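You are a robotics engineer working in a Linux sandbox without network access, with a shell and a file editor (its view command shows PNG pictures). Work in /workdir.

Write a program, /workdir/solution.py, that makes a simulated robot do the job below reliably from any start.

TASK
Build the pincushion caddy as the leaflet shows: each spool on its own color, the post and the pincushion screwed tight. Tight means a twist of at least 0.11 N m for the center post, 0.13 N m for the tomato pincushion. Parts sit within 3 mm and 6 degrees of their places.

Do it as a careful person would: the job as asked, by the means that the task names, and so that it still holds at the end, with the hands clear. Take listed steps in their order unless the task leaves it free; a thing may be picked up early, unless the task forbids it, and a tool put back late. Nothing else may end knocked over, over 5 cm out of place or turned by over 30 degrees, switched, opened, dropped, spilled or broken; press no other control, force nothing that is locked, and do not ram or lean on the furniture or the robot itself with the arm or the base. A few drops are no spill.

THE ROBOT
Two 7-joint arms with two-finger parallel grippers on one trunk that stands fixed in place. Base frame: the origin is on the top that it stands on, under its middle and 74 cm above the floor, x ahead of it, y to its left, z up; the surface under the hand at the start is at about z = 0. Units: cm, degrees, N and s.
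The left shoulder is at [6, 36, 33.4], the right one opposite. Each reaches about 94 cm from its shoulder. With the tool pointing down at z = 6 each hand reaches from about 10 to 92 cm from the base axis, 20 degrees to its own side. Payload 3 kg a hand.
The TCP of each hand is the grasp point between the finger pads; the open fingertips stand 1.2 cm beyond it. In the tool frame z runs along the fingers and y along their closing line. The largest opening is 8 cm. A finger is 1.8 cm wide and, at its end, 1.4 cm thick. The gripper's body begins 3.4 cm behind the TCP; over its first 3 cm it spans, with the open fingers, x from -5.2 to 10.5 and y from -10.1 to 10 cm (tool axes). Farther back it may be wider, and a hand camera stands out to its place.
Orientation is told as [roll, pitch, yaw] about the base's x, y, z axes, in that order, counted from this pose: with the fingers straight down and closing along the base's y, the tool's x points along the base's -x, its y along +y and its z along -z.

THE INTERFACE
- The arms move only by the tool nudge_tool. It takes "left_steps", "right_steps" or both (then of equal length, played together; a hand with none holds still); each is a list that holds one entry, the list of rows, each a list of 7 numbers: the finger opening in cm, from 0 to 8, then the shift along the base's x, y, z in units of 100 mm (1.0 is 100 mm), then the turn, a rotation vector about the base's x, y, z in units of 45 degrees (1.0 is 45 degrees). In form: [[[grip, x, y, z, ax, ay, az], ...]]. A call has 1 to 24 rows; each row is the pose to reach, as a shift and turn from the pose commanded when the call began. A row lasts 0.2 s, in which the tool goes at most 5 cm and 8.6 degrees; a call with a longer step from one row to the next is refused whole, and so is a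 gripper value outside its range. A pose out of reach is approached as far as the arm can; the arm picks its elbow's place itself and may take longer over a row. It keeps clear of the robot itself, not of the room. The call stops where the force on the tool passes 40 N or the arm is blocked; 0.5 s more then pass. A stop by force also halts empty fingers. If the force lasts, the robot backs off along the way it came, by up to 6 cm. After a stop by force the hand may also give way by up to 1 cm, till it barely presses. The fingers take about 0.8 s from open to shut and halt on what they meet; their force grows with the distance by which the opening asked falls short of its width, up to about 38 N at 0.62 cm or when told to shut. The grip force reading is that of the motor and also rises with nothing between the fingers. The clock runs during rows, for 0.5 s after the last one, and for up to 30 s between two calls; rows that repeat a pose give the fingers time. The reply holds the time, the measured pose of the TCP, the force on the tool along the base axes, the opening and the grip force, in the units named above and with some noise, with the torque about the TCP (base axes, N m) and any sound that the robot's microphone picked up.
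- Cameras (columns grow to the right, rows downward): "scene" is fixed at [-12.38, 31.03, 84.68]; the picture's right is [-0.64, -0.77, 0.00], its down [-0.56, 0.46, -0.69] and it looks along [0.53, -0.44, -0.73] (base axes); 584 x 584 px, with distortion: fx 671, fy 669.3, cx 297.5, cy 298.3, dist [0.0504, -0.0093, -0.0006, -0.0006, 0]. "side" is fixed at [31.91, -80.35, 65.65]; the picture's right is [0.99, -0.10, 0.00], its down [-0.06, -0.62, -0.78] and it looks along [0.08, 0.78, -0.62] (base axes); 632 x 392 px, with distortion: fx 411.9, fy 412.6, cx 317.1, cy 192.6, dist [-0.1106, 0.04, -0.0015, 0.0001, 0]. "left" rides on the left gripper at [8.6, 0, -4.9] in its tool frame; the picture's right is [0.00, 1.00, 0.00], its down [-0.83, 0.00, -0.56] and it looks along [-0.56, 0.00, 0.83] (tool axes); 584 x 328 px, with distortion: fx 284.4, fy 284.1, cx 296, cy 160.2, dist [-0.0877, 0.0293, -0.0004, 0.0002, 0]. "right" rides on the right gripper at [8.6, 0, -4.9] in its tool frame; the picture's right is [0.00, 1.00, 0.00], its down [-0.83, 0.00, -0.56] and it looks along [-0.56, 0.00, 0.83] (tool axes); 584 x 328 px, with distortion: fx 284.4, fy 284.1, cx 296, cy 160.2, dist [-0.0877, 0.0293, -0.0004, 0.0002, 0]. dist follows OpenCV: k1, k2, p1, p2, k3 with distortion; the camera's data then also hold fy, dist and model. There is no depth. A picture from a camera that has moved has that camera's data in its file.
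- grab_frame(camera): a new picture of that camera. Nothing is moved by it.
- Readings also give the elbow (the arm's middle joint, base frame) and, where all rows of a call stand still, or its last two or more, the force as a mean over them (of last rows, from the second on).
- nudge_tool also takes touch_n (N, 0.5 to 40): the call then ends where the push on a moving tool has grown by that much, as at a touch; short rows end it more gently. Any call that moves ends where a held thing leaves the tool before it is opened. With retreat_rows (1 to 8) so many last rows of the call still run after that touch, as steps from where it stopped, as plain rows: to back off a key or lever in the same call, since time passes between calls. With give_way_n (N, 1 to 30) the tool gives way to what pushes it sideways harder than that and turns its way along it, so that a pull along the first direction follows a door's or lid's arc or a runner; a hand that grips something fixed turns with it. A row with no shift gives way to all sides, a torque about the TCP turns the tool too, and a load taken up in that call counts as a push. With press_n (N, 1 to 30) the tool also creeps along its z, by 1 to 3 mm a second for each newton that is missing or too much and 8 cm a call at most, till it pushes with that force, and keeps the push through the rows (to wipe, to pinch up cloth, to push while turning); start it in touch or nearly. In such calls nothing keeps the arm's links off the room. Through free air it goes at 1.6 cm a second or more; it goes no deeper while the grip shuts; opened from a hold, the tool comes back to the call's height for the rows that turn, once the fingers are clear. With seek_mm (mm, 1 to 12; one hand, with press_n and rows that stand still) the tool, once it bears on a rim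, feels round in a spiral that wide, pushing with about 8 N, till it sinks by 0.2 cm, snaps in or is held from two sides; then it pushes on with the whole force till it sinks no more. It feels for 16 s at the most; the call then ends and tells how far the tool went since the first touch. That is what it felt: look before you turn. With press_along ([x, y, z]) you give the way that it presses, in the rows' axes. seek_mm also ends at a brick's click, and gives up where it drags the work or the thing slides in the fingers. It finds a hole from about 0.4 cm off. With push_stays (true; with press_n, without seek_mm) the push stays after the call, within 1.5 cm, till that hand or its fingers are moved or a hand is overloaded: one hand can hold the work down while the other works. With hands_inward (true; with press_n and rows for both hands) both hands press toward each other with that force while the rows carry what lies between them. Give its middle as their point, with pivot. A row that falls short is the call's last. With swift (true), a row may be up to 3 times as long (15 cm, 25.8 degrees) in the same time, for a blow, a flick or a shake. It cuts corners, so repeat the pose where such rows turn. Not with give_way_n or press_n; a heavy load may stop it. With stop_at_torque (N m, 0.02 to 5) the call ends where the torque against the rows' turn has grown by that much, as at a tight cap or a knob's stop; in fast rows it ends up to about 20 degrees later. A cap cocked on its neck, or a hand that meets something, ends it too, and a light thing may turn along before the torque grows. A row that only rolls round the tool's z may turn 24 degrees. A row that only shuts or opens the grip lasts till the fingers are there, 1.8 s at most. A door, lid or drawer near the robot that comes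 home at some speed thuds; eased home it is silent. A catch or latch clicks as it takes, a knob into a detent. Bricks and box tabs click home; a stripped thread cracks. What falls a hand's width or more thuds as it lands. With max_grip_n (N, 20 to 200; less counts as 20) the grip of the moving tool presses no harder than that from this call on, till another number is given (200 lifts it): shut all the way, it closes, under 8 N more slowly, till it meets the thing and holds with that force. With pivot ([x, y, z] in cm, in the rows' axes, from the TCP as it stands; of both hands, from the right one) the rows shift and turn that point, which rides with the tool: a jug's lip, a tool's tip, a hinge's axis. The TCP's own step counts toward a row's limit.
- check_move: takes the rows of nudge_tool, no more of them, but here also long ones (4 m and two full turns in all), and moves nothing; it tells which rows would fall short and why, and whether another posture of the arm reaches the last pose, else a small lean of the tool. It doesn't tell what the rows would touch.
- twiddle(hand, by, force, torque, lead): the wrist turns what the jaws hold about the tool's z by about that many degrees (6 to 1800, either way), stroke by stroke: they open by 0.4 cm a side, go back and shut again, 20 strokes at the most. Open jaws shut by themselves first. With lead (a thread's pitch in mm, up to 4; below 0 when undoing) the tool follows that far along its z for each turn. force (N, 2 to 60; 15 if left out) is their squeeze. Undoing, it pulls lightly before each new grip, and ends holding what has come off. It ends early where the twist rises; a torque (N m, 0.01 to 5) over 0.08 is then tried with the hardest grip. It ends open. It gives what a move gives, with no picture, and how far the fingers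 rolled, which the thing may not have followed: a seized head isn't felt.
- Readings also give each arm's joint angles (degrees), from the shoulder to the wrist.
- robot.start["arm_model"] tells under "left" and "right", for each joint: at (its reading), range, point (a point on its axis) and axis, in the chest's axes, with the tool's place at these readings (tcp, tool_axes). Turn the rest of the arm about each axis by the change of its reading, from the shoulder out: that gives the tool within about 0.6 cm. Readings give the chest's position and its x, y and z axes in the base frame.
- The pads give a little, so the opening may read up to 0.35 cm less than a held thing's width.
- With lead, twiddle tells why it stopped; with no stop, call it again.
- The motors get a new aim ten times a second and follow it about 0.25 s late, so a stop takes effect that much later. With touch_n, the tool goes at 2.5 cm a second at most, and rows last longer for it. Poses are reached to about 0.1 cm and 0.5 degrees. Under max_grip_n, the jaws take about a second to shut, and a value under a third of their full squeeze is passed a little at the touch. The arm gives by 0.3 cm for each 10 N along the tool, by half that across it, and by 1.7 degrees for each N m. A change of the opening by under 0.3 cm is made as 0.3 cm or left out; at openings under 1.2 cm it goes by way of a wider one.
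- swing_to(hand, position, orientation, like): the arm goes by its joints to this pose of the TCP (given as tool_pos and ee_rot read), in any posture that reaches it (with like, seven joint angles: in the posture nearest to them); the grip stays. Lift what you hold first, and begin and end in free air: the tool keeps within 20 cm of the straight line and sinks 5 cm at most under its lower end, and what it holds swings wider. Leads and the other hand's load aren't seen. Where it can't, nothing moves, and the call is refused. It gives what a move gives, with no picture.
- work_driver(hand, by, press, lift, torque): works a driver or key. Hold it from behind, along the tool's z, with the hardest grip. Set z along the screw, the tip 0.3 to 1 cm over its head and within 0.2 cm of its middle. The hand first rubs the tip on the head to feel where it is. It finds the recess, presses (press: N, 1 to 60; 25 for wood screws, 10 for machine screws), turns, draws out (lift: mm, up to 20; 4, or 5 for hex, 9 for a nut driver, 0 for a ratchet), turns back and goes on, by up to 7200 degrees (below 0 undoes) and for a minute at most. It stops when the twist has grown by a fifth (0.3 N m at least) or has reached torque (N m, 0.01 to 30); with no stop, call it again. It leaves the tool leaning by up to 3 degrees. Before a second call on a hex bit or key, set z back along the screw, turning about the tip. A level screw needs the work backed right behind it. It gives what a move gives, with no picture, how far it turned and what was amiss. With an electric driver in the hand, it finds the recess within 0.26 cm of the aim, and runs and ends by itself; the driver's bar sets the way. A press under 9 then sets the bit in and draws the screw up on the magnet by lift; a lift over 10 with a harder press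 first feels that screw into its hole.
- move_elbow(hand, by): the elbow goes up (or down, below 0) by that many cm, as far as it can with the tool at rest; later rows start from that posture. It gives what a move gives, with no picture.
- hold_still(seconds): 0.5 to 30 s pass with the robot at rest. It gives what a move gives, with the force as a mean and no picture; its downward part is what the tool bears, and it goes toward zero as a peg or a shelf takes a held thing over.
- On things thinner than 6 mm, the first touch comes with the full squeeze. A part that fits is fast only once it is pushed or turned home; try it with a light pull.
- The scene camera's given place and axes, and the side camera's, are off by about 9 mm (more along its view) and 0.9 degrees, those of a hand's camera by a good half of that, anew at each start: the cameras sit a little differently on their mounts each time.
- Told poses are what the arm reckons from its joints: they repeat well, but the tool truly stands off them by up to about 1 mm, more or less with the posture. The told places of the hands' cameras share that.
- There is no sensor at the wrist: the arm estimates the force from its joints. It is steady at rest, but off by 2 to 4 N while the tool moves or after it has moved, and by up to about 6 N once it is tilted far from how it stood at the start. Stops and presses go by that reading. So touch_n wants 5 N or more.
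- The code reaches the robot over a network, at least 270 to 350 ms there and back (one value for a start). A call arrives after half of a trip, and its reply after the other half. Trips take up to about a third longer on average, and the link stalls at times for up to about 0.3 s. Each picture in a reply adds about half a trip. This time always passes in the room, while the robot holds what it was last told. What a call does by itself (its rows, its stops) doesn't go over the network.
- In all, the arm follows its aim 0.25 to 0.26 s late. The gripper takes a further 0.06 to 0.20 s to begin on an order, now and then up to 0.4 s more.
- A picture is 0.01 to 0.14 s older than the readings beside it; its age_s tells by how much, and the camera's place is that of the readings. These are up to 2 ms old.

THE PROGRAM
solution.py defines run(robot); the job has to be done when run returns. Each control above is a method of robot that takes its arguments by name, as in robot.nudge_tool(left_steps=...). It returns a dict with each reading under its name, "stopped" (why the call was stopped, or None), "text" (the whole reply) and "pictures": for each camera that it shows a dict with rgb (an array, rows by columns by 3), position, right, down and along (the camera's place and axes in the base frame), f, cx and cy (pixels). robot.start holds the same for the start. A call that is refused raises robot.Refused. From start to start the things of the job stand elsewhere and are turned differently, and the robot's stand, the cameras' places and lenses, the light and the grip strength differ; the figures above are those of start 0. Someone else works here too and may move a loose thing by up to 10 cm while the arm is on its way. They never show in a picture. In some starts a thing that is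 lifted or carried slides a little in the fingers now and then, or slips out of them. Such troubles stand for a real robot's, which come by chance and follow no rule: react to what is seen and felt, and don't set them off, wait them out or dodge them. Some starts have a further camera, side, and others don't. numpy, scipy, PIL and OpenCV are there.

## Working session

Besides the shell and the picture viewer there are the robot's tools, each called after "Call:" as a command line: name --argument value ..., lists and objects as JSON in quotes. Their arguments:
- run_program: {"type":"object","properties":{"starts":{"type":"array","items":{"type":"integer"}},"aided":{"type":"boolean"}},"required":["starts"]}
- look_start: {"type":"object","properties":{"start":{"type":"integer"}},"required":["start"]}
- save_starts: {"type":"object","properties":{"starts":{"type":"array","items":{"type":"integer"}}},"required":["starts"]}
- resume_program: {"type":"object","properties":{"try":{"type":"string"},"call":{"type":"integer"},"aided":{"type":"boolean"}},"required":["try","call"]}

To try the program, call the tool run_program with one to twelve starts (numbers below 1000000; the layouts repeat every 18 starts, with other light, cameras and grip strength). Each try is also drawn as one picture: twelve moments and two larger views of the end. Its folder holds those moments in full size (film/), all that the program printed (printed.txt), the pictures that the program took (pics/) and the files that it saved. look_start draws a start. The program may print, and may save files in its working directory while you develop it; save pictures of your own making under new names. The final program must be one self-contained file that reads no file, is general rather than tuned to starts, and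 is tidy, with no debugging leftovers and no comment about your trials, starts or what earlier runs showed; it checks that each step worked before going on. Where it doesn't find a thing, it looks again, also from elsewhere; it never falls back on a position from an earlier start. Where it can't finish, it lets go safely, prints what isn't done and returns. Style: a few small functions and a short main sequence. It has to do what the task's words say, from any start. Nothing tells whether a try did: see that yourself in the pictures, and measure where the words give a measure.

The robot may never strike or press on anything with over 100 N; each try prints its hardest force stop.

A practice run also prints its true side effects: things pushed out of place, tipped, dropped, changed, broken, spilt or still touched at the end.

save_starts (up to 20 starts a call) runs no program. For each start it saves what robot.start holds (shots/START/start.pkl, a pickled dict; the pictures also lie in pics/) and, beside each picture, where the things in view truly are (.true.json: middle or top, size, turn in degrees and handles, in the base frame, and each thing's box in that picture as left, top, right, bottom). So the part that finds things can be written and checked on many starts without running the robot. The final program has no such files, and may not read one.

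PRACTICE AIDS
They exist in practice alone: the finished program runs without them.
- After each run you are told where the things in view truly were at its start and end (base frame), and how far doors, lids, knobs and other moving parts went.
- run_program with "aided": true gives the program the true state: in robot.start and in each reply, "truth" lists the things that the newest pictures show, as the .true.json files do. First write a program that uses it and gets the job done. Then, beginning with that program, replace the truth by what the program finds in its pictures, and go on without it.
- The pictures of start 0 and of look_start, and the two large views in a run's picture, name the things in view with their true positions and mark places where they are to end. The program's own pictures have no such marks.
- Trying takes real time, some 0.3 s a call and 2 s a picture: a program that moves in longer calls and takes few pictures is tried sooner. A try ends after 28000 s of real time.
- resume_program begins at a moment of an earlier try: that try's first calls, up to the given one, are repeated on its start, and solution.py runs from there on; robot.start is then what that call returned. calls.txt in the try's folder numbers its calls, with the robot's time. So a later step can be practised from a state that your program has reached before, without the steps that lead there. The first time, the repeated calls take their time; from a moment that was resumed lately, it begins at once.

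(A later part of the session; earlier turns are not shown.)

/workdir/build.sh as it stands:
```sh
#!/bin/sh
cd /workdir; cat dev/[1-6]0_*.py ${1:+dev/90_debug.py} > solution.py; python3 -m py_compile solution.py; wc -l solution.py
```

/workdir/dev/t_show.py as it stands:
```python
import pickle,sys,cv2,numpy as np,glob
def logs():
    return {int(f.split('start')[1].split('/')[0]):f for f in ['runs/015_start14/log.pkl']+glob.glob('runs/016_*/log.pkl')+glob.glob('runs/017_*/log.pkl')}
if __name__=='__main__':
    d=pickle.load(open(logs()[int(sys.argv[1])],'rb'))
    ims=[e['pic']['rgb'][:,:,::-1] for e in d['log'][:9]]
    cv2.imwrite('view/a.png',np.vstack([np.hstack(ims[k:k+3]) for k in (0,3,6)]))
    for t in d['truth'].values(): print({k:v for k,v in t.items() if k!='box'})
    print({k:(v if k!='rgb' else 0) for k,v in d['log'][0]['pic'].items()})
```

```bash
cd /workdir; cat dev/60_work.py
```

```text
# ---------------------------------------------------------------- handling the parts

HIGH, LIFT = 16.0, 6.0                  # the height for travel, and the first lift
FAR, NEAR = 10.0, 3.5                   # from how far the hand looks at what it is about to grasp
ELBOW_ROOM, SHOVE = 17.0, 7.0           # how near a part may be in the hand's way, and how far it is pushed
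THREAD_PITCH, STOP_TWIST = 0.125, 0.25  # cm a turn, and the N m at which a long stroke ends
LIGHT_GRIP, HARD_GRIP = 20, 200         # N


def opening_for(width):
    return min(8.0, 1.15 * width + 0.9)


def lifted(tool):
    return raised(tool, max(HIGH - tool[2, 3], 0))


def way_in(tool):
    """The frames by which the hand comes to grasp, and lifts."""
    return [lifted(tool @ along_z(-FAR)), tool @ along_z(-NEAR), tool, raised(tool, LIFT)]


def way_out(tool):
    """The frames by which the hand sets a part down, and leaves it."""
    return [lifted(tool)] + way_in(tool)[2::-1]


def way_round(tool):
    """The frames by which the hand comes to a part, and turns it."""
    return way_in(tool)[:3] + [tool @ frame(yaw=45), tool @ frame(yaw=90)]


def best_of(bench, arm, frames, grip, way, solids):
    """Of the frames of a part, the one at which the arm has most room: its cost, it, and the first posture."""
    width, hold = grip
    frames = frames[(frames @ hold)[:, 2, 2] < -0.3]
    paths = np.array([way(T @ hold) for T in frames]).reshape(len(frames), len(way(hold)), 4, 4)
    gap = clearance(hand_spheres(paths, opening_for(width)), solids + STAND).min(1)
    cost = 2 * np.exp(-np.maximum(gap, 0) / 0.5) + 3 * np.abs(paths[:, 2, 2, 1])
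    cost += RANDOM.random(len(cost)) * 0.5 * bench.setbacks
    few = [k for k in (cost + RANDOM.random(len(cost))).argsort() if gap[k] > 0][:30]
    postures, strain = arm.postures(paths[few], solids, opening_for(width), 10) if few else ((), np.inf)
    if np.isinf(strain).all():
        return np.inf, None, None
    best = (cost[few] + strain).argmin()
    return cost[few][best] + strain[best], frames[few][best], postures[best]


def free_spots(bench, part, tilt):
    """Frames for the part on the most open places on and round the boards, well away from the
    shoulders and from the part whose turn it is."""
    grid = [(x, y, 0 if x < 10 and abs(y) < 7 else -1) for x in range(-9, 20, 2) for y in range(-14, 15, 2)]
    spots = np.vstack([apply(T, grid) for T in bench.boards])
    spots = spots[cdist(spots[:, :2], [arm.points[0, :2] for arm in bench.arms]).min(1) > 23]
    due = next(other for other in bench.parts if not other.done)
    if due is not part:
        spots = spots[norm(spots - due.T[:3, 3], axis=1) > ELBOW_ROOM + 2]
    gap = np.min([np.where(T[2, 3] > spots[:, 2] - 0.2, distance(spots + UP, T, half), np.inf)
                  for T, half in bench.solids(part)], 0)
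    spots, gap = spots[gap > 3.5], gap[gap > 3.5]
    liking = np.minimum(gap, 7) - 0.1 * norm(spots - bench.base[:3, 3], axis=1) + 2 * spots[:, 2]
    liking += 2 * RANDOM.random(len(spots))
    lowest = apply(frame(pitch=tilt), part.shape.skin[:, :3])[:, 2].min()
    return np.reshape([frame(spots[k] - lowest * UP, yaw, tilt) for k in liking.argsort()[::-1][:10]
                       for yaw in range(0, 360, 30)], (-1, 4, 4))


def handy_spots(bench, part, tilt):
    """Free spots from which the lying part can be stood up."""
    spots = [best_of(bench, arm, free_spots(bench, part, tilt), part.grips[1], way_in, bench.solids(part))[1]
             for arm in bench.arms * 4]
    return np.reshape([T @ frame(yaw=yaw) for T in spots if T is not None for yaw in (0, 180)], (-1, 4, 4))


def plan(bench, part, grips, goals):
    """The best arm and grip to take the part to one of the goals, or None."""
    options = []
    for (rank, grip), arm in itertools.product(enumerate(grips), bench.arms if len(goals) else ()):
        cost, start, posture = best_of(bench, arm, part.T @ part.turns, grip, way_in, bench.solids(part))
        if np.isfinite(cost):
            more, goal, goal_posture = best_of(bench, arm, goals, grip, way_out, bench.solids(part))
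            options.append((cost + more + 0.7 * rank ** 0.5 + 0.3 * (arm is not bench.arm),
                            arm, grip, start, posture, goal, goal_posture))
    return min((option for option in options if np.isfinite(option[0])), key=lambda option: option[0], default=None)


def approach(bench, arm, part, grip, posture):
    """Brings the open fingers round the part, looking at it twice on the way."""
    width, hold = grip
    arm.fingers(opening_for(width))
    bench.travel(arm, posture)
    for stage in (1, 2):
        before = part.T
        bench.find(part, [bench.look()])
        if part.T is None or norm((part.T - before)[:3, 3]) > 1.5 or part.T[:3, 2] @ before[:3, 2] < 0.9:
            raise Setback(f"the {part.name} isn't where it was")
        if arm.go(way_in(part.T @ hold)[stage], touch_n=10) > 0.4:
            raise Setback(f"the hand can't get to the {part.name}")


def shut_on(arm, part, width, force):
    if abs(arm.fingers(0, max_grip_n=force) - width) > 0.5:
        arm.fingers(opening_for(width))
        raise Setback(f"the fingers missed the {part.name}")


def check_hold(bench, part):
    """Looks how the part sits in the fingers, where it can only slide along the pads; gives the view."""
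    arm, view = bench.arm, bench.look()
    if arm.read("gripper_width") < 1:
        arm.load, part.T = None, None
        raise Setback(f"the {part.name} slipped out")
    between = copy.copy(view)
    between.usable = view.inside
    part.T, closing = arm.tool @ arm.holding, np.abs(arm.holding[1, :3])
    T = bench.fit(part, [between], np.r_[0.52 - 0.5 * closing, 0.005 + 0.2 * closing])
    if T is None:
        raise Setback(f"the {part.name} doesn't sit well in the fingers")
    part.T, arm.holding = T, inv(arm.tool) @ T
    return view


def pick(bench, arm, part, grip, posture):
    """Grasps the part and lifts it to the height for travel."""
    approach(bench, arm, part, grip, posture)
    shut_on(arm, part, grip[0], LIGHT_GRIP)
    arm.holding = inv(grip[1])
    arm.load = (*arm.holding[:3, 3], norm(part.shape.skin[:, :3], axis=1).max())
    for tool in way_in(arm.tool)[::-3]:
        arm.go(tool)


def let_go(arm):
    """Opens the fingers and draws the hand back and up."""
    if arm.grip == 0 and arm.read("gripper_width") > 1:
        arm.fingers(opening_for(arm.read("gripper_width")))
    arm.load = None
    if arm.tool[2, 3] < HIGH - 1:
        for tool in way_in(arm.tool)[1::-1]:
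            arm.go(tool, touch_n=15)


def lower(bench, part, goal, height):
    """Takes the held part down to the height over the goal, or to a touch; gives how far over it it stays."""
    arm = bench.arm
    tool = raised(goal, height) @ inv(arm.holding)
    for _ in range(3):
        if arm.go(tool, 0.12, touch_n=7) < 0.3:
            break
    return arm.tool[2, 3] - tool[2, 3]


def set_down(bench, part, goal):
    arm = bench.arm
    check_hold(bench, part)
    arm.go(raised(goal, 1.0) @ inv(arm.holding), touch_n=10)
    lower(bench, part, goal, -0.15)


def set_on(bench, part, goal):
    """Lines the held part up over its pin or stud and slips it on."""
    arm, on_base = bench.arm, inv(bench.base) @ goal
    for _ in range(3):
        for _ in range(4):
            bench.follow_base([check_hold(bench, part)])
            goal = bench.base @ on_base
            if clearance(hand_spheres(goal @ inv(arm.holding), arm.read("gripper_width")), bench.solids(part)) < 0:
                raise Setback(f"the {part.name} has slid too far in the fingers")
            over = raised(goal, part.entry + 0.7) @ inv(arm.holding)
            off = norm((over - arm.tool)[:3, 3])
            arm.go(over, touch_n=10)
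            if off < 0.25:
                break
        if lower(bench, part, goal, max(part.entry - 0.9, part.rest) - 0.15) < 0.4:
            if part.rest or lower(bench, part, goal, -0.15) < 0.4:
                return
        arm.go(over)
    raise Setback(f"the {part.name} doesn't go on")


def carry(bench, part, option, put):
    """Takes the part to its goal; if it can't be put there, it goes back to where it was."""
    _, arm, grip, start, posture, goal, goal_posture = option
    part.put_at(part.T, start)
    pick(bench, arm, part, grip, posture)
    origin, origin_posture = part.T, arm.joints
    try:
        check_hold(bench, part)
        bench.travel(arm, goal_posture, part)
        put(bench, part, goal)
    except Setback:
        arm.go(lifted(arm.tool))
        if arm.still_holds():
            bench.travel(arm, origin_posture, part)
            for height in (LIFT, 1.0, -0.15):
                lower(bench, part, origin, height)
        raise
    part.T = arm.tool @ arm.holding
    let_go(arm)
    bench.find(part, [bench.look()])


def set_aside(bench, part):
    """Stands the part up on a free spot, or else lays it down anew; tells whether there was a way."""
    option = plan(bench, part, part.grips[:4], free_spots(bench, part, 0))
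    for tilt, spots in itertools.product(part.lying, (handy_spots, free_spots)):
        option = option or plan(bench, part, part.grips, spots(bench, part, tilt))
    if option is not None:
        carry(bench, part, option, set_down)
    return option is not None


def set_home(bench, part):
    """Takes the part from above to its seat; tells whether there was a way."""
    seats = bench.base @ part.seat @ part.turns
    option = plan(bench, part, [grip for grip in part.grips if grip[1][2, 2] < -0.99], seats[seats[:, 2, 2] > 0])
    if option is not None:
        carry(bench, part, option, set_on)
    return option is not None


def shove(bench, part):
    """Pushes the part toward the open with the shut fingers, if there is a way."""
    middle, solids = part.T[:3, 3], bench.solids(part)
    skin = apply(part.T, part.shape.skin[::9, :3]) - middle

    def room(push, lowest):
        swept = np.vstack([middle + skin + k * push for k in (0.5, 0.75, 1)])
        return min(distance(swept, T, half).min() for T, half in solids + STAND if T[2, 3] > lowest)

    pushes = [frame(yaw=yaw)[:3, 0] * SHOVE for yaw in RANDOM.uniform(0, 20) + np.arange(0, 360, 20)]
    pushes = sorted((push for push in pushes if room(push, 0.3) > -0.3), key=lambda push: -room(push, 3))
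    for push, arm in itertools.product(pushes[:14], bench.arms):
        def way(tool):
            return way_in(tool)[:3] + [frame(push) @ tool]

        behind = middle + push / SHOVE * ((skin @ push).min() / SHOVE - 2.2)
        tools = np.array([frame(behind + height * UP, yaw, lean) @ frame(yaw=roll) @ DOWN for height in (0.9, 1.3)
                          for yaw in range(0, 360, 20) for lean in (0, 20, 35, 50) for roll in (0, 180)])
        _, tool, posture = best_of(bench, arm, tools, (0, np.eye(4)), way, solids)
        if tool is not None:
            arm.fingers(0)
            bench.travel(arm, posture)
            return all(arm.go(goal, touch_n=7) < 0.4 for goal in way(tool)[1:])


def advance(bench, part):
    """One move that gets the part onto its seat, or nearer to that."""
    if set_home(bench, part):
        return
    bench.inspect(part)
    gaps = {other: norm((other.T - part.T)[:3, 3]) for other in bench.parts if not other.done and other.T is not None}
    nearest = [other for other in sorted(gaps, key=gaps.get) if gaps[other] < ELBOW_ROOM]
    if not set_home(bench, part) and not any(set_aside(bench, thing) for thing in nearest):
        shove(bench, part)
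        raise Setback(f"there was no way to take hold of the {part.name}")


def stroke(arm, part, angle, **limit):
    """Turns the part to the right and lets go; gives the twist that it took."""
    width = part.grips[0][0]
    shut_on(arm, part, width, HARD_GRIP)
    before = arm.tool
    turns = np.linspace(0, angle, int(angle / 6) + 2)[1:]
    stopped = arm.nudge([(0, 0, -THREAD_PITCH * turn / 360, 0, 0, -turn) for turn in turns], **limit)["stopped"]
    loaded = arm.read("ft_torque")[2]
    arm.fingers(width + 1.1)
    twist = loaded - arm.read("ft_torque")[2]
    back = Rotation.from_matrix((before @ inv(arm.tool))[:3, :3]).as_rotvec(degrees=True)[2]
    arm.nudge([(0, 0, 0, 0, 0, turn) for turn in np.linspace(0, back, int(abs(back) / 20) + 2)[1:]])
    return STOP_TWIST if stopped else twist


def tighten(arm, part):
    """Runs the part down in long strokes and, once it resists, draws it up in short ones. One reading
    can be far off, so it takes several that lie well over the part's twist; gives their mean."""
    firm = []
    for _ in range(50):
        twists = [stroke(arm, part, 90, stop_at_torque=STOP_TWIST)]
        if twists[0] < 0.5 * part.twist:
            firm = []
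            continue
        for _ in range(3):
            twists.append(stroke(arm, part, 8))
            if twists[-1] < 0.5 * part.twist:
                break
            firm, twists = firm + [twist for twist in twists if twist > 1.3 * part.twist], []
            if sum(firm) > 5.5 * part.twist and len(firm) > 1:
                return np.mean(firm)
    raise Setback(f"the {part.name} doesn't get tight")


def screw_down(bench, part):
    """Screws the part tight, and looks that it has come down to its seat."""
    grip = part.grips[0]
    _, start, posture, arm = min(
        [(*best_of(bench, arm, part.T @ part.turns, grip, way_round, bench.solids(part)), arm) for arm in bench.arms],
        key=lambda option: option[0] + (option[3] is not bench.arm))
    if posture is None:
        raise Setback(f"no hand can turn the {part.name}")
    part.put_at(part.T, start)
    approach(bench, arm, part, grip, posture)
    twist = tighten(arm, part)
    let_go(arm)
    bench.find(part, [bench.look()])
    if bench.height_over_seat(part) > 0.25:
        raise Setback(f"the {part.name} isn't screwed home")
    print(f"The {part.name} is tight at {twist:.2f} N m.")


def install(bench, part):
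    """Works at the part until it is seen on its seat, and is tight if it has a thread."""
    if bench.setbacks:
        bench.survey(part)
    for _ in range(9):
        if part.T is None:
            bench.survey(part)
        if bench.height_over_seat(part) < part.rest + 0.3:
            if part.twist:
                screw_down(bench, part)
            part.done = True
            return
        advance(bench, part)
    raise Setback(f"the {part.name} doesn't get to its place")


def persist(bench, step, *arguments):
    """Tries a step until it works, with the hands drawn back after each setback."""
    for bench.setbacks in range(12):
        try:
            return step(bench, *arguments)
        except Setback as setback:
            print(f"Setback: {setback}.")
            withdraw(bench.arm)
    raise Setback("too many setbacks")


def withdraw(arm):
    """Sets down what the hand still holds, right where it is, and draws the hand back."""
    if arm.still_holds():
        arm.go(raised(arm.tool, 1.5 - arm.tool[2, 3]), 0.3, touch_n=7)
    let_go(arm)


def get_ready(bench, arm):
    """Takes the hands up into free air at first, then calibrates the arm's camera and finds all things with it."""
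    if bench.leaflet is None:
        for each in bench.arms:
            each.grip = 0.0
            each.go(raised(each.tool, 42 - each.tool[2, 3]), 3)
            each.go(frame((42 - each.tool[0, 3], 0, 0)) @ each.tool, 3)
    bench.map_out(bench.calibrate(arm))


def run(robot):
    bench = Bench(robot)
    try:
        for arm in bench.arms:
            persist(bench, get_ready, arm)
        for part in bench.parts:
            persist(bench, install, part)
        print("The caddy is built.")
    except Setback as setback:
        print(f"Stopped: {setback}. Not done:", ", ".join(part.name for part in bench.parts if not part.done))
    with contextlib.suppress(Setback):
        bench.arm.swing(PARKED, bench.solids() + OVER_PARTS)
```

```bash
cd /workdir; pkill -f t_off2.py; mkdir -p dev/v043; cp dev/[1-6]0_*.py dev/v043/; ./build.sh; awk 'length>120' solution.py; cp solution.py dev/solution_043.py; grep -n -i "truth\|debug\|open(\|pickle\|imwrite" solution.py
```

```text
1338 solution.py
```

Call:
run_program --starts '[162,163,164,165,166,173]'

```text
start 162: the program ran to its end; ended at 1411 s after 619 calls; force stops 0; side effects: none; picture: runs/043_start162/film.png
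truly, at the start (base frame, cm): silk spool middle [39.8, 16.8, 3.2], turned 178.0 degrees; silk spool middle [41.7, 24.4, 3.2], turned -99.0 degrees; silk spool middle [30.9, 8.6, 3.2], turned -116.0 degrees; silk spool middle [23.2, 13.3, 3.2], turned -153.0 degrees; petal plate middle [37.0, -23.0, 2.5], turned -90.0 degrees; center post middle [29.5, -37.6, 1.1], turned 179.0 degrees; tomato pincushion middle [20.2, -15.0, 3.1], turned -123.0 degrees; caddy leaflet middle [60.1, 4.5, 13.3], turned -85.0 degrees; caddy parts board middle [32.0, -23.5, 1.1], turned -90.0 degrees; caddy base middle [32.0, -4.0, 3.8], turned -90.0 degrees; caddy cutting mat middle [32.0, -4.0, 0.2], turned -90.0 degrees; caddy spool board middle [32.0, 15.5, 0.5], turned -90.0 degrees
truly, at the end (base frame, cm): silk spool middle [29.2, -6.7, 3.8], turned 118.0 degrees; silk spool middle [34.9, -1.2, 3.8], turned -112.0 degrees; silk spool middle [34.8, -6.9, 3.8], turned -62.0 degrees; silk spool middle [29.3, -1.1, 3.8], turned -145.0 degrees; petal plate middle [32.0, -4.0, 6.6], turned -91.0 degrees; center post middle [32.0, -4.0, 4.9], turned -17.0 degrees; tomato pincushion middle [32.0, -4.0, 8.9], turned -123.0 degrees
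The center post is tight at 0.20 N m.
Setback: the purple spool slipped out.
The pincushion is tight at 0.27 N m.
The caddy is built.

start 163: the program ran to its end; ended at 1537 s after 663 calls; force stops 0; side effects: none; picture: runs/043_start163/film.png
truly, at the start (base frame, cm): silk spool middle [38.1, 28.0, 1.4], turned 172.0 degrees; silk spool middle [17.8, 10.2, 3.2], turned 8.0 degrees; silk spool middle [26.8, 16.3, 3.2], turned 94.0 degrees; silk spool middle [19.0, 16.9, 3.2], turned 30.0 degrees; petal plate middle [32.0, -23.0, 2.5], turned -90.0 degrees; center post middle [18.2, -26.8, 2.1], turned -53.0 degrees; tomato pincushion middle [16.7, -23.6, 3.1], turned 99.0 degrees; caddy leaflet middle [55.1, -8.1, 13.3], turned -91.0 degrees; caddy parts board middle [27.0, -23.5, 1.1], turned -90.0 degrees; caddy base middle [27.0, -4.0, 3.8], turned -90.0 degrees; caddy cutting mat middle [27.0, -4.0, 0.2], turned -90.0 degrees
truly, at the end (base frame, cm): silk spool middle [24.2, -6.8, 3.8], turned 24.0 degrees; silk spool middle [29.9, -1.2, 3.8], turned 6.0 degrees; silk spool middle [29.8, -6.8, 3.8], turned 42.0 degrees; silk spool middle [24.2, -1.1, 3.8], turned 70.0 degrees; petal plate middle [26.9, -4.0, 6.6], turned -91.0 degrees; center post middle [27.0, -4.0, 4.9], turned 66.0 degrees; tomato pincushion middle [27.0, -4.0, 8.9], turned 62.0 degrees
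The center post is tight at 0.27 N m.
Setback: the pincushion isn't where it was.
The pincushion is tight at 0.25 N m.
The caddy is built.

start 164: the program ran to its end; ended at 2502 s after 1039 calls; force stops 0; side effects: none; picture: runs/043_start164/film.png
truly, at the start (base frame, cm): silk spool middle [33.4, 24.2, 3.2], turned -21.0 degrees; silk spool middle [19.7, 21.4, 3.2], turned 56.0 degrees; silk spool middle [10.9, 20.0, 1.4], turned 82.0 degrees; silk spool middle [36.5, 31.1, 3.2], turned 47.0 degrees; petal plate middle [32.0, -13.0, 2.5], turned -90.0 degrees; center post middle [34.8, -20.1, 4.2], turned -29.0 degrees; tomato pincushion middle [16.1, -14.3, 3.1], turned 95.0 degrees; caddy leaflet middle [53.4, 10.0, 13.3], turned -83.0 degrees; caddy parts board middle [27.0, -13.5, 1.1], turned -90.0 degrees; caddy spool board middle [27.0, 25.5, 0.5], turned -90.0 degrees; caddy base middle [27.0, 6.0, 3.8], turned -90.0 degrees; caddy cutting mat middle [27.0, 6.0, 0.2], turned -90.0 degrees
truly, at the end (base frame, cm): silk spool middle [24.2, 3.2, 3.8], turned -113.0 degrees; silk spool middle [29.9, 8.8, 3.8], turned -5.0 degrees; silk spool middle [29.8, 3.1, 3.8], turned -119.0 degrees; silk spool middle [24.2, 8.9, 3.8], turned 151.0 degrees; petal plate middle [27.0, 6.0, 6.6], turned -92.0 degrees; center post middle [27.0, 5.9, 4.9], turned -19.0 degrees; tomato pincushion middle [27.0, 5.9, 8.9], turned 133.0 degrees
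The center post is tight at 0.22 N m.
Setback: the purple spool slipped out.
Setback: the right arm was stopped: stopped (right hand): the held thing left the tool; the commanded pose is now the measured one.
Setback: the yellow spool slipped out.
Setback: the yellow spool slipped out.
Setback: the yellow spool doesn't sit well in the fingers.
Setback: the yellow spool doesn't sit well in the fingers.
Setback: the fingers missed the yellow spool.
Setback: the hand can't get to the yellow spool.
Setback: the fingers missed the yellow spool.
Setback: the hand can't get to the yellow spool.
Setback: the left arm was stopped: stopped (left hand): the held thing left the tool; the commanded pose is now the measured one.
Setback: the yellow spool isn't where it was.
The pincushion is tight at 0.26 N m.
The caddy is built.

start 165: the program ran to its end; ended at 1486 s after 716 calls; force stops 0; side effects: none; picture: runs/043_start165/film.png
truly, at the start (base frame, cm): silk spool middle [34.2, 17.9, 3.2], turned 76.0 degrees; silk spool middle [16.3, 29.5, 3.2], turned -117.0 degrees; silk spool middle [33.4, 12.0, 3.2], turned 162.0 degrees; silk spool middle [21.8, 20.3, 3.2], turned 121.0 degrees; petal plate middle [27.0, -18.0, 2.5], turned -90.0 degrees; center post middle [17.7, -16.3, 4.2], turned -132.0 degrees; tomato pincushion middle [10.9, -22.5, 3.1], turned -71.0 degrees; caddy leaflet middle [51.3, 2.9, 13.3], turned -89.0 degrees; notebook middle [48.5, -68.0, 0.7], turned -96.0 degrees; caddy spool board middle [22.0, 20.5, 0.5], turned -90.0 degrees; caddy base middle [22.0, 1.0, 3.8], turned -90.0 degrees; caddy cutting mat middle [22.0, 1.0, 0.2], turned -90.0 degrees
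truly, at the end (base frame, cm): silk spool middle [19.2, -1.8, 3.8], turned 137.0 degrees; silk spool middle [25.1, 3.8, 3.8], turned -97.0 degrees; silk spool middle [24.9, -1.9, 3.8], turned -134.0 degrees; silk spool middle [19.4, 3.9, 3.8], turned 78.0 degrees; petal plate middle [22.1, 0.9, 6.6], turned -93.0 degrees; center post middle [22.1, 1.0, 4.9], turned -112.0 degrees; tomato pincushion middle [22.1, 1.0, 8.9], turned -54.0 degrees; notebook middle [48.5, -68.0, 0.7], turned -96.0 degrees
The center post is tight at 0.25 N m.
Setback: the pincushion isn't where it was.
The pincushion is tight at 0.28 N m.
The caddy is built.

start 166: the program ran to its end; ended at 1360 s after 632 calls; force stops 0; side effects: none; picture: runs/043_start166/film.png
truly, at the start (base frame, cm): silk spool middle [43.8, 21.9, 3.2], turned -12.0 degrees; silk spool middle [21.9, 8.9, 3.2], turned -172.0 degrees; silk spool middle [16.0, 27.3, 1.4], turned -97.0 degrees; silk spool middle [25.2, 17.9, 3.2], turned -125.0 degrees; petal plate middle [37.2, -24.3, 2.5], turned -89.0 degrees; center post middle [38.7, -33.4, 4.2], turned -53.0 degrees; tomato pincushion middle [22.1, -27.7, 3.1], turned -32.0 degrees; caddy leaflet middle [58.3, 5.3, 13.3], turned -94.0 degrees; caddy parts board middle [32.2, -24.9, 1.1], turned -89.0 degrees; caddy base middle [32.0, -4.0, 3.8], turned -90.0 degrees; caddy cutting mat middle [32.0, -4.0, 0.2], turned -90.0 degrees; caddy spool board middle [32.0, 15.5, 0.5], turned -90.0 degrees
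truly, at the end (base frame, cm): silk spool middle [29.1, -6.7, 3.8], turned -136.0 degrees; silk spool middle [35.0, -1.2, 3.8], turned 151.0 degrees; silk spool middle [34.8, -6.9, 3.8], turned -42.0 degrees; silk spool middle [29.3, -1.0, 3.8], turned -88.0 degrees; petal plate middle [32.0, -3.9, 6.6], turned -93.0 degrees; center post middle [32.0, -3.9, 4.9], turned -121.0 degrees; tomato pincushion middle [32.0, -3.9, 8.9], turned 3.0 degrees
The center post is tight at 0.22 N m.
Setback: the petal plate slipped out.
The pincushion is tight at 0.36 N m.
The caddy is built.

start 173: the program ran to its end; ended at 2382 s after 1045 calls; force stops 0; side effects: none; picture: runs/043_start173/film.png
truly, at the start (base frame, cm): silk spool middle [33.5, 29.3, 3.2], turned -155.0 degrees; silk spool middle [18.7, 33.8, 1.4], turned -10.0 degrees; silk spool middle [32.6, 19.3, 3.2], turned 52.0 degrees; silk spool middle [25.1, 28.0, 3.2], turned 165.0 degrees; petal plate middle [27.0, -18.0, 2.5], turned -90.0 degrees; center post middle [38.4, -24.4, 1.1], turned 89.0 degrees; tomato pincushion middle [12.0, -18.1, 3.1], turned -131.0 degrees; caddy leaflet middle [49.6, 3.9, 13.3], turned -88.0 degrees; caddy parts board middle [22.0, -18.5, 1.1], turned -90.0 degrees; caddy spool board middle [22.0, 20.5, 0.5], turned -90.0 degrees; caddy base middle [22.0, 1.0, 3.8], turned -90.0 degrees; caddy cutting mat middle [22.0, 1.0, 0.2], turned -90.0 degrees
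truly, at the end (base frame, cm): silk spool middle [19.1, -1.6, 3.8], turned 134.0 degrees; silk spool middle [25.1, 3.7, 3.8], turned -67.0 degrees; silk spool middle [24.8, -1.9, 3.8], turned 126.0 degrees; silk spool middle [19.4, 4.0, 3.8], turned -175.0 degrees; petal plate middle [22.1, 1.2, 6.6], turned -93.0 degrees; center post middle [22.1, 1.1, 4.9], turned 164.0 degrees; tomato pincushion middle [22.1, 1.1, 8.9], turned -157.0 degrees; notebook middle [48.5, -68.0, 0.7], turned -96.0 degrees
Setback: the center post slipped out.
Setback: the center post slipped out.
Setback: the left arm was stopped: stopped (left hand): the held thing left the tool; the commanded pose is now the measured one.
The center post is tight at 0.25 N m.
Setback: the pink spool slipped out.
The pincushion is tight at 0.37 N m.
The caddy is built.
```

```bash
cd /workdir; export OMP_NUM_THREADS=1 OPENBLAS_NUM_THREADS=1; python3 dev/ends.py 043_start162,32,-4 043_start163,27,-4 043_start164,27,6 043_start165,22,1 043_start166,32,-4 043_start173,22,1; cat dev/seq.py; ls runs/043_start164 runs/043_start164/pics | head -30; ls runs/043_start164/pics | wc -l; head -5 runs/043_start164/calls.txt
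```

```text
"""montage of a try's own pictures: run, first call, last call"""
import sys, glob, numpy as np
from PIL import Image, ImageDraw
r,a,b=sys.argv[1],int(sys.argv[2]),int(sys.argv[3]); W=int(sys.argv[4]) if len(sys.argv)>4 else 292
fs=sorted(glob.glob(f'/workdir/runs/{r}/pics/*.png'),key=lambda f:int(f.split('/')[-1].split('_')[0]))
fs=[f for f in fs if a<=int(f.split('/')[-1].split('_')[0])<=b]
n=1760//W; H=W*328//584
m=Image.new('RGB',(W*min(n,len(fs)),H*((len(fs)+n-1)//n)))
for i,f in enumerate(fs):
    im=Image.open(f).convert('RGB').resize((W,H),Image.LANCZOS); ImageDraw.Draw(im).text((3,3),f.split('/')[-1][:-4],fill=(255,255,0),stroke_width=1,stroke_fill=(0,0,0))
    m.paste(im,((i%n)*W,(i//n)*H))
m.save('/workdir/view/a.png'); print(len(fs))
runs/043_start164:
calls.txt
film
film.png
pics
printed.txt
solution.py

runs/043_start164/pics:
000_left.json
000_left.png
000_right.json
000_right.png
000_scene.json
000_scene.png
000_side.json
000_side.png
011_left.json
011_left.png
015_left.json
015_left.png
020_left.json
020_left.png
024_left.json
024_left.png
028_left.json
028_left.png
035_left.json
035_left.png
039_left.json
342
1 2.1 s nudge_tool
2 4.0 s nudge_tool
3 5.8 s nudge_tool
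4 7.6 s nudge_tool
5 10.4 s swing_to
```

View /workdir/view/a.png

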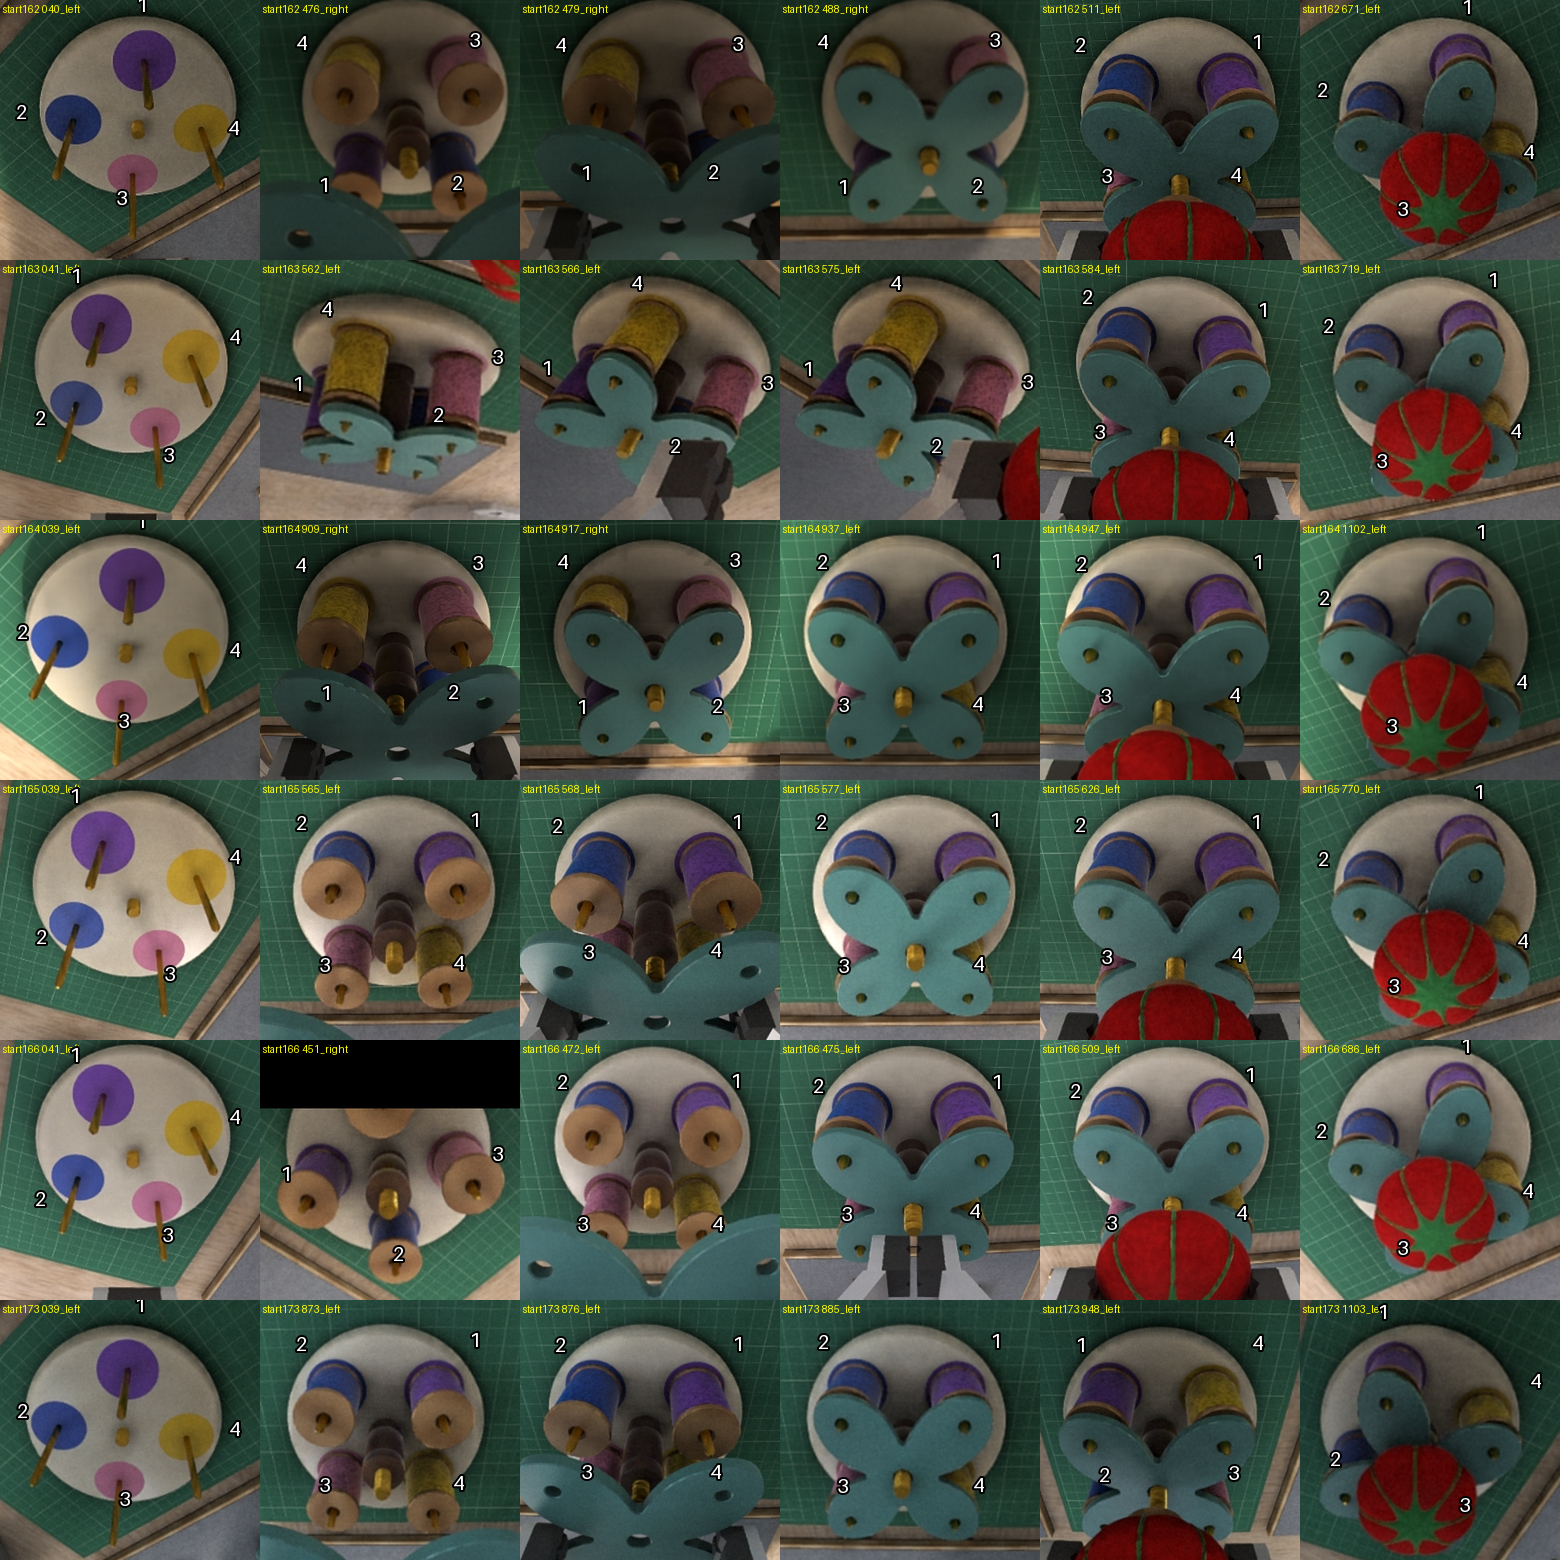

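View /workdir/runs/043_start164/film.png

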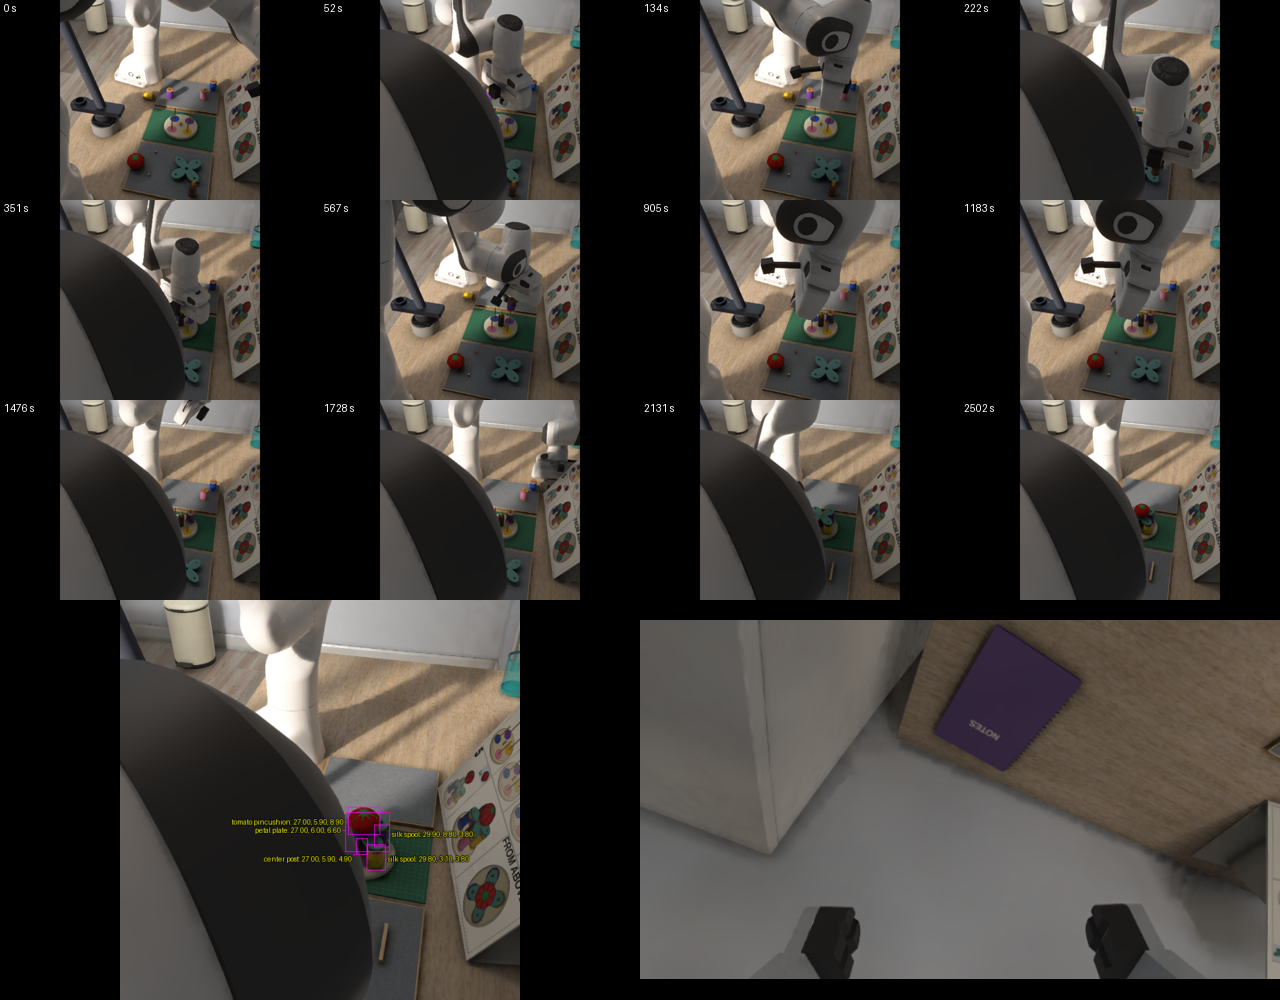

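```bash
cd /workdir; awk '{printf "%s:%s:%s ", $1,$2,substr($4,1,4)} NR%10==0{print ""}' runs/043_start164/calls.txt | sed -n 25,80p; python3 dev/seq.py 043_start164 280 520 292
```

```text
241:557.9:grab 242:561.0:swin 243:562.3:hold 244:562.6:grab 245:566.9:nudg 246:568.2:hold 247:568.5:grab 248:571.4:nudg 249:575.2:nudg 250:581.0:nudg 
251:582.5:nudg 252:583.9:nudg 253:586.1:nudg 254:589.9:nudg 255:591.2:hold 256:591.5:grab 257:596.0:nudg 258:597.3:nudg 259:599.4:swin 260:601.4:swin 
261:602.7:hold 262:603.0:grab 263:605.1:nudg 264:606.4:nudg 265:609.6:swin 266:611.8:swin 267:614.3:swin 268:616.9:swin 269:618.2:hold 270:618.6:grab 
271:625.5:nudg 272:628.1:swin 273:630.7:swin 274:633.8:swin 275:636.8:swin 276:638.1:hold 277:638.5:grab 278:645.8:nudg 279:647.1:hold 280:647.4:grab 
281:650.3:nudg 282:653.2:nudg 283:654.9:nudg 284:656.9:nudg 285:658.2:hold 286:658.5:grab 287:662.4:swin 288:664.8:swin 289:667.0:swin 290:668.0:nudg 
291:669.2:nudg 292:670.5:nudg 293:672.9:swin 294:675.1:swin 295:677.4:swin 296:678.7:hold 297:679.0:grab 298:681.5:swin 299:682.9:hold 300:683.2:grab 
301:685.5:swin 302:686.8:hold 303:687.1:grab 304:711.6:nudg 305:714.2:swin 306:715.6:hold 307:715.9:grab 308:717.6:nudg 309:719.9:swin 310:721.9:swin 
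311:724.0:swin 312:725.3:hold 313:725.6:grab 314:731.5:nudg 315:733.4:swin 316:735.2:swin 317:737.0:swin 318:738.3:hold 319:738.6:grab 320:745.1:nudg 
321:746.5:hold 322:746.8:grab 323:750.6:nudg 324:752.0:nudg 325:753.5:nudg 326:755.4:nudg 327:756.7:hold 328:757.0:grab 329:758.5:nudg 330:759.7:nudg 
331:762.2:swin 332:764.3:swin 333:766.4:swin 334:768.6:swin 335:770.8:swin 336:772.2:hold 337:772.5:grab 338:775.0:swin 339:776.3:hold 340:776.7:grab 
341:779.0:swin 342:780.3:hold 343:780.7:grab 344:799.6:nudg 345:802.1:swin 346:803.4:hold 347:803.8:grab 348:805.4:nudg 349:807.7:swin 350:810.0:swin 
351:812.2:swin 352:813.5:hold 353:813.8:grab 354:840.7:nudg 355:842.4:swin 356:843.7:hold 357:844.0:grab 358:849.2:nudg 359:850.6:hold 360:850.9:grab 
361:854.4:nudg 362:856.0:nudg 363:857.7:nudg 364:859.3:nudg 365:860.6:hold 366:861.0:grab 367:862.5:nudg 368:863.7:nudg 369:866.0:swin 370:868.2:swin 
371:870.4:swin 372:871.8:hold 373:872.1:grab 374:875.3:swin 375:876.6:hold 376:876.9:grab 377:879.3:swin 378:880.6:hold 379:880.9:grab 380:904.9:nudg 
381:907.4:swin 382:908.7:hold 383:909.1:grab 384:910.7:nudg 385:913.2:swin 386:915.4:swin 387:917.6:swin 388:919.0:hold 389:919.3:grab 390:951.1:nudg 
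391:952.7:swin 392:954.0:hold 393:954.3:grab 394:959.8:nudg 395:961.1:hold 396:961.4:grab 397:964.8:nudg 398:966.4:nudg 399:968.1:nudg 400:969.7:nudg 
401:971.1:hold 402:971.4:grab 403:973.7:nudg 404:974.9:nudg 405:976.1:swin 406:981.8:nudg 407:987.4:nudg 408:990.5:nudg 409:991.7:nudg 410:993.1:nudg 
411:994.5:nudg 412:996.7:nudg 413:1001.1:nudg 414:1002.9:nudg 415:1005.1:swin 416:1007.1:swin 417:1009.2:swin 418:1010.8:swin 419:1012.1:hold 420:1012.5:grab 
421:1014.8:swin 422:1016.2:hold 423:1016.5:grab 424:1018.7:swin 425:1020.0:hold 426:1020.3:grab 427:1043.0:nudg 428:1045.5:swin 429:1046.8:hold 430:1047.1:grab 
431:1048.8:nudg 432:1051.3:swin 433:1053.5:swin 434:1055.8:swin 435:1057.1:hold 436:1057.4:grab 437:1089.4:nudg 438:1091.1:swin 439:1092.4:hold 440:1092.7:grab 
441:1098.2:nudg 442:1099.5:hold 443:1099.8:grab 444:1103.3:nudg 445:1105.0:nudg 446:1106.6:nudg 447:1108.3:nudg 448:1109.6:hold 449:1109.9:grab 450:1112.4:nudg 
451:1113.7:nudg 452:1114.8:swin 453:1120.5:nudg 454:1126.1:nudg 455:1128.9:nudg 456:1130.2:nudg 457:1131.5:nudg 458:1133.2:nudg 459:1135.4:nudg 460:1139.8:nudg 
461:1141.6:nudg 462:1143.5:swin 463:1145.6:swin 464:1147.6:swin 465:1149.6:swin 466:1150.9:hold 467:1151.2:grab 468:1153.6:swin 469:1155.0:hold 470:1155.3:grab 
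471:1157.6:swin 472:1159.0:hold 473:1159.3:grab 474:1183.0:nudg 475:1185.5:swin 476:1186.8:hold 477:1187.2:grab 478:1188.9:nudg 479:1191.3:swin 480:1193.6:swin 
481:1195.8:swin 482:1197.1:hold 483:1197.5:grab 484:1203.6:nudg 485:1206.4:swin 486:1209.5:swin 487:1211.6:swin 488:1213.8:swin 489:1216.1:swin 490:1217.4:hold 
491:1217.7:grab 492:1224.2:nudg 493:1225.5:hold 494:1225.8:grab 495:1229.4:nudg 496:1231.0:nudg 497:1233.4:nudg 498:1235.6:nudg 499:1240.8:nudg 500:1242.4:nudg 
501:1244.9:swin 502:1247.1:swin 503:1249.1:swin 504:1251.1:swin 505:1253.1:swin 506:1254.4:hold 507:1254.7:grab 508:1257.0:swin 509:1258.4:hold 510:1258.7:grab 
511:1260.9:swin 512:1262.3:hold 513:1262.6:grab 514:1285.3:nudg 515:1287.4:swin 516:1288.8:hold 517:1289.1:grab 518:1290.8:nudg 519:1293.1:swin 520:1295.2:swin 
521:1297.3:swin 522:1298.7:hold 523:1299.0:grab 524:1305.2:nudg 525:1307.0:swin 526:1308.3:hold 527:1308.6:grab 528:1315.1:nudg 529:1316.4:hold 530:1316.7:grab 
531:1320.3:nudg 532:1322.6:nudg 533:1327.5:nudg 534:1329.1:nudg 535:1331.6:swin 536:1333.8:swin 537:1335.9:swin 538:1337.9:swin 539:1339.8:swin 540:1341.2:hold 
541:1341.5:grab 542:1343.9:swin 543:1345.2:hold 544:1345.5:grab 545:1347.7:swin 546:1349.0:hold 547:1349.4:grab 548:1375.0:nudg 549:1377.3:swin 550:1378.6:hold 
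551:1378.9:grab 552:1381.8:nudg 553:1384.2:swin 554:1385.5:hold 555:1385.8:grab 556:1387.5:nudg 557:1389.8:swin 558:1392.0:swin 559:1394.1:swin 560:1395.5:hold 
561:1395.8:grab 562:1401.5:nudg 563:1403.3:swin 564:1404.7:hold 565:1405.0:grab 566:1411.4:nudg 567:1412.7:hold 568:1413.1:grab 569:1416.6:nudg 570:1418.7:nudg 
571:1420.4:nudg 572:1422.6:nudg 573:1427.5:nudg 574:1429.1:nudg 575:1431.6:swin 576:1433.7:swin 577:1435.9:swin 578:1437.7:swin 579:1439.4:swin 580:1440.8:hold 
581:1441.1:grab 582:1443.4:swin 583:1444.8:hold 584:1445.1:grab 585:1447.3:swin 586:1448.6:hold 587:1449.0:grab 588:1475.8:nudg 589:1478.0:swin 590:1479.3:hold 
591:1479.7:grab 592:1482.4:nudg 593:1484.3:swin 594:1485.6:hold 595:1485.9:grab 596:1488.1:swin 597:1489.4:hold 598:1489.8:grab 599:1493.1:nudg 600:1495.7:swin 
601:1497.0:hold 602:1497.3:grab 603:1500.0:swin 604:1501.3:hold 605:1501.6:grab 606:1505.0:nudg 607:1507.2:swin 608:1508.5:hold 609:1508.8:grab 610:1510.5:nudg 
611:1512.9:swin 612:1515.0:swin 613:1517.2:swin 614:1518.5:hold 615:1518.9:grab 616:1524.8:nudg 617:1526.6:swin 618:1527.9:hold 619:1528.2:grab 620:1534.6:nudg 
621:1536.0:hold 622:1536.3:grab 623:1540.0:nudg 624:1542.2:nudg 625:1547.1:nudg 626:1548.9:nudg 627:1550.9:swin 628:1552.7:swin 629:1554.9:swin 630:1557.1:swin 
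631:1559.4:swin 632:1560.7:hold 633:1561.1:grab 634:1563.5:swin 635:1564.8:hold 636:1565.1:grab 637:1567.4:swin 638:1568.8:hold 639:1569.1:grab 640:1593.1:nudg 
641:1595.0:swin 642:1596.3:hold 643:1596.7:grab 644:1598.3:nudg 645:1600.8:swin 646:1602.9:swin 647:1605.1:swin 648:1606.4:hold 649:1606.7:grab 650:1612.8:nudg 
651:1614.7:swin 652:1616.0:hold 653:1616.3:grab 654:1622.8:nudg 655:1624.1:hold 656:1624.4:grab 657:1628.0:nudg 658:1629.6:nudg 659:1631.3:nudg 660:1633.1:nudg 
661:1634.4:hold 662:1634.8:grab 663:1638.8:swin 664:1641.1:swin 665:1643.3:swin 666:1645.3:swin 667:1646.4:nudg 668:1647.6:nudg 669:1648.9:nudg 670:1651.1:swin 
671:1654.2:swin 672:1655.5:hold 673:1655.9:grab 674:1659.0:swin 675:1660.3:hold 676:1660.6:grab 677:1662.8:swin 678:1664.2:hold 679:1664.5:grab 680:1690.4:nudg 
681:1692.9:swin 682:1694.2:hold 683:1694.5:grab 684:1696.2:nudg 685:1698.5:swin 686:1700.5:swin 687:1701.9:hold 688:1702.2:grab 689:1707.8:nudg 690:1710.0:swin 
691:1712.2:swin 692:1714.3:swin 693:1715.6:hold 694:1716.0:grab 695:1723.2:nudg 696:1724.5:hold 697:1724.8:grab 698:1727.8:nudg 699:1729.2:nudg 700:1730.9:nudg 
701:1732.9:nudg 702:1734.2:hold 703:1734.5:grab 704:1738.4:swin 705:1740.4:swin 706:1742.6:swin 707:1744.8:swin 708:1747.0:swin 709:1748.3:hold 710:1748.7:grab 
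711:1755.0:nudg 712:1757.8:nudg 713:1759.3:nudg 714:1761.5:nudg 715:1766.6:nudg 716:1767.9:hold 717:1768.3:grab 718:1775.2:nudg 719:1777.5:swin 720:1779.6:swin 
721:1781.9:swin 722:1785.2:swin 723:1787.6:swin 724:1788.9:hold 725:1789.3:grab 726:1796.2:nudg 727:1797.5:hold 728:1797.9:grab 729:1801.5:nudg 730:1805.1:nudg 
731:1806.8:nudg 732:1809.0:swin 733:1811.0:swin 734:1812.3:hold 735:1812.7:grab 736:1815.2:swin 737:1816.6:hold 738:1816.9:grab 739:1819.2:swin 740:1820.5:hold 
741:1820.8:grab 742:1847.5:nudg 743:1849.8:swin 744:1852.1:swin 745:1853.4:hold 746:1853.8:grab 747:1860.0:nudg 748:1861.3:hold 749:1861.6:grab 750:1864.8:nudg 
751:1866.2:nudg 752:1867.8:nudg 753:1869.3:nudg 754:1870.6:hold 755:1871.0:grab 756:1874.9:swin 757:1876.2:hold 758:1876.6:grab 759:1881.2:nudg 760:1882.5:hold 
761:1882.8:grab 762:1885.6:nudg 763:1889.4:nudg 764:1895.3:nudg 765:1896.8:nudg 766:1898.4:nudg 767:1899.9:nudg 768:1902.2:nudg 769:1905.9:nudg 770:1907.2:hold 
771:1907.5:grab 772:1915.1:nudg 773:1917.6:swin 774:1918.9:hold 775:1919.2:grab 776:1925.8:nudg 777:1927.1:hold 778:1927.4:grab 779:1931.9:nudg 780:1933.5:nudg 
781:1935.3:nudg 782:1936.8:nudg 783:1938.1:hold 784:1938.4:grab 785:1941.8:swin 786:1943.8:swin 787:1945.1:hold 788:1945.4:grab 789:1950.0:nudg 790:1951.3:hold 
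791:1951.6:grab 792:1954.5:nudg 793:1958.4:nudg 794:1964.3:nudg 795:1965.8:nudg 796:1968.0:nudg 797:1971.7:nudg 798:1973.0:hold 799:1973.4:grab 800:1980.4:nudg 
42
```

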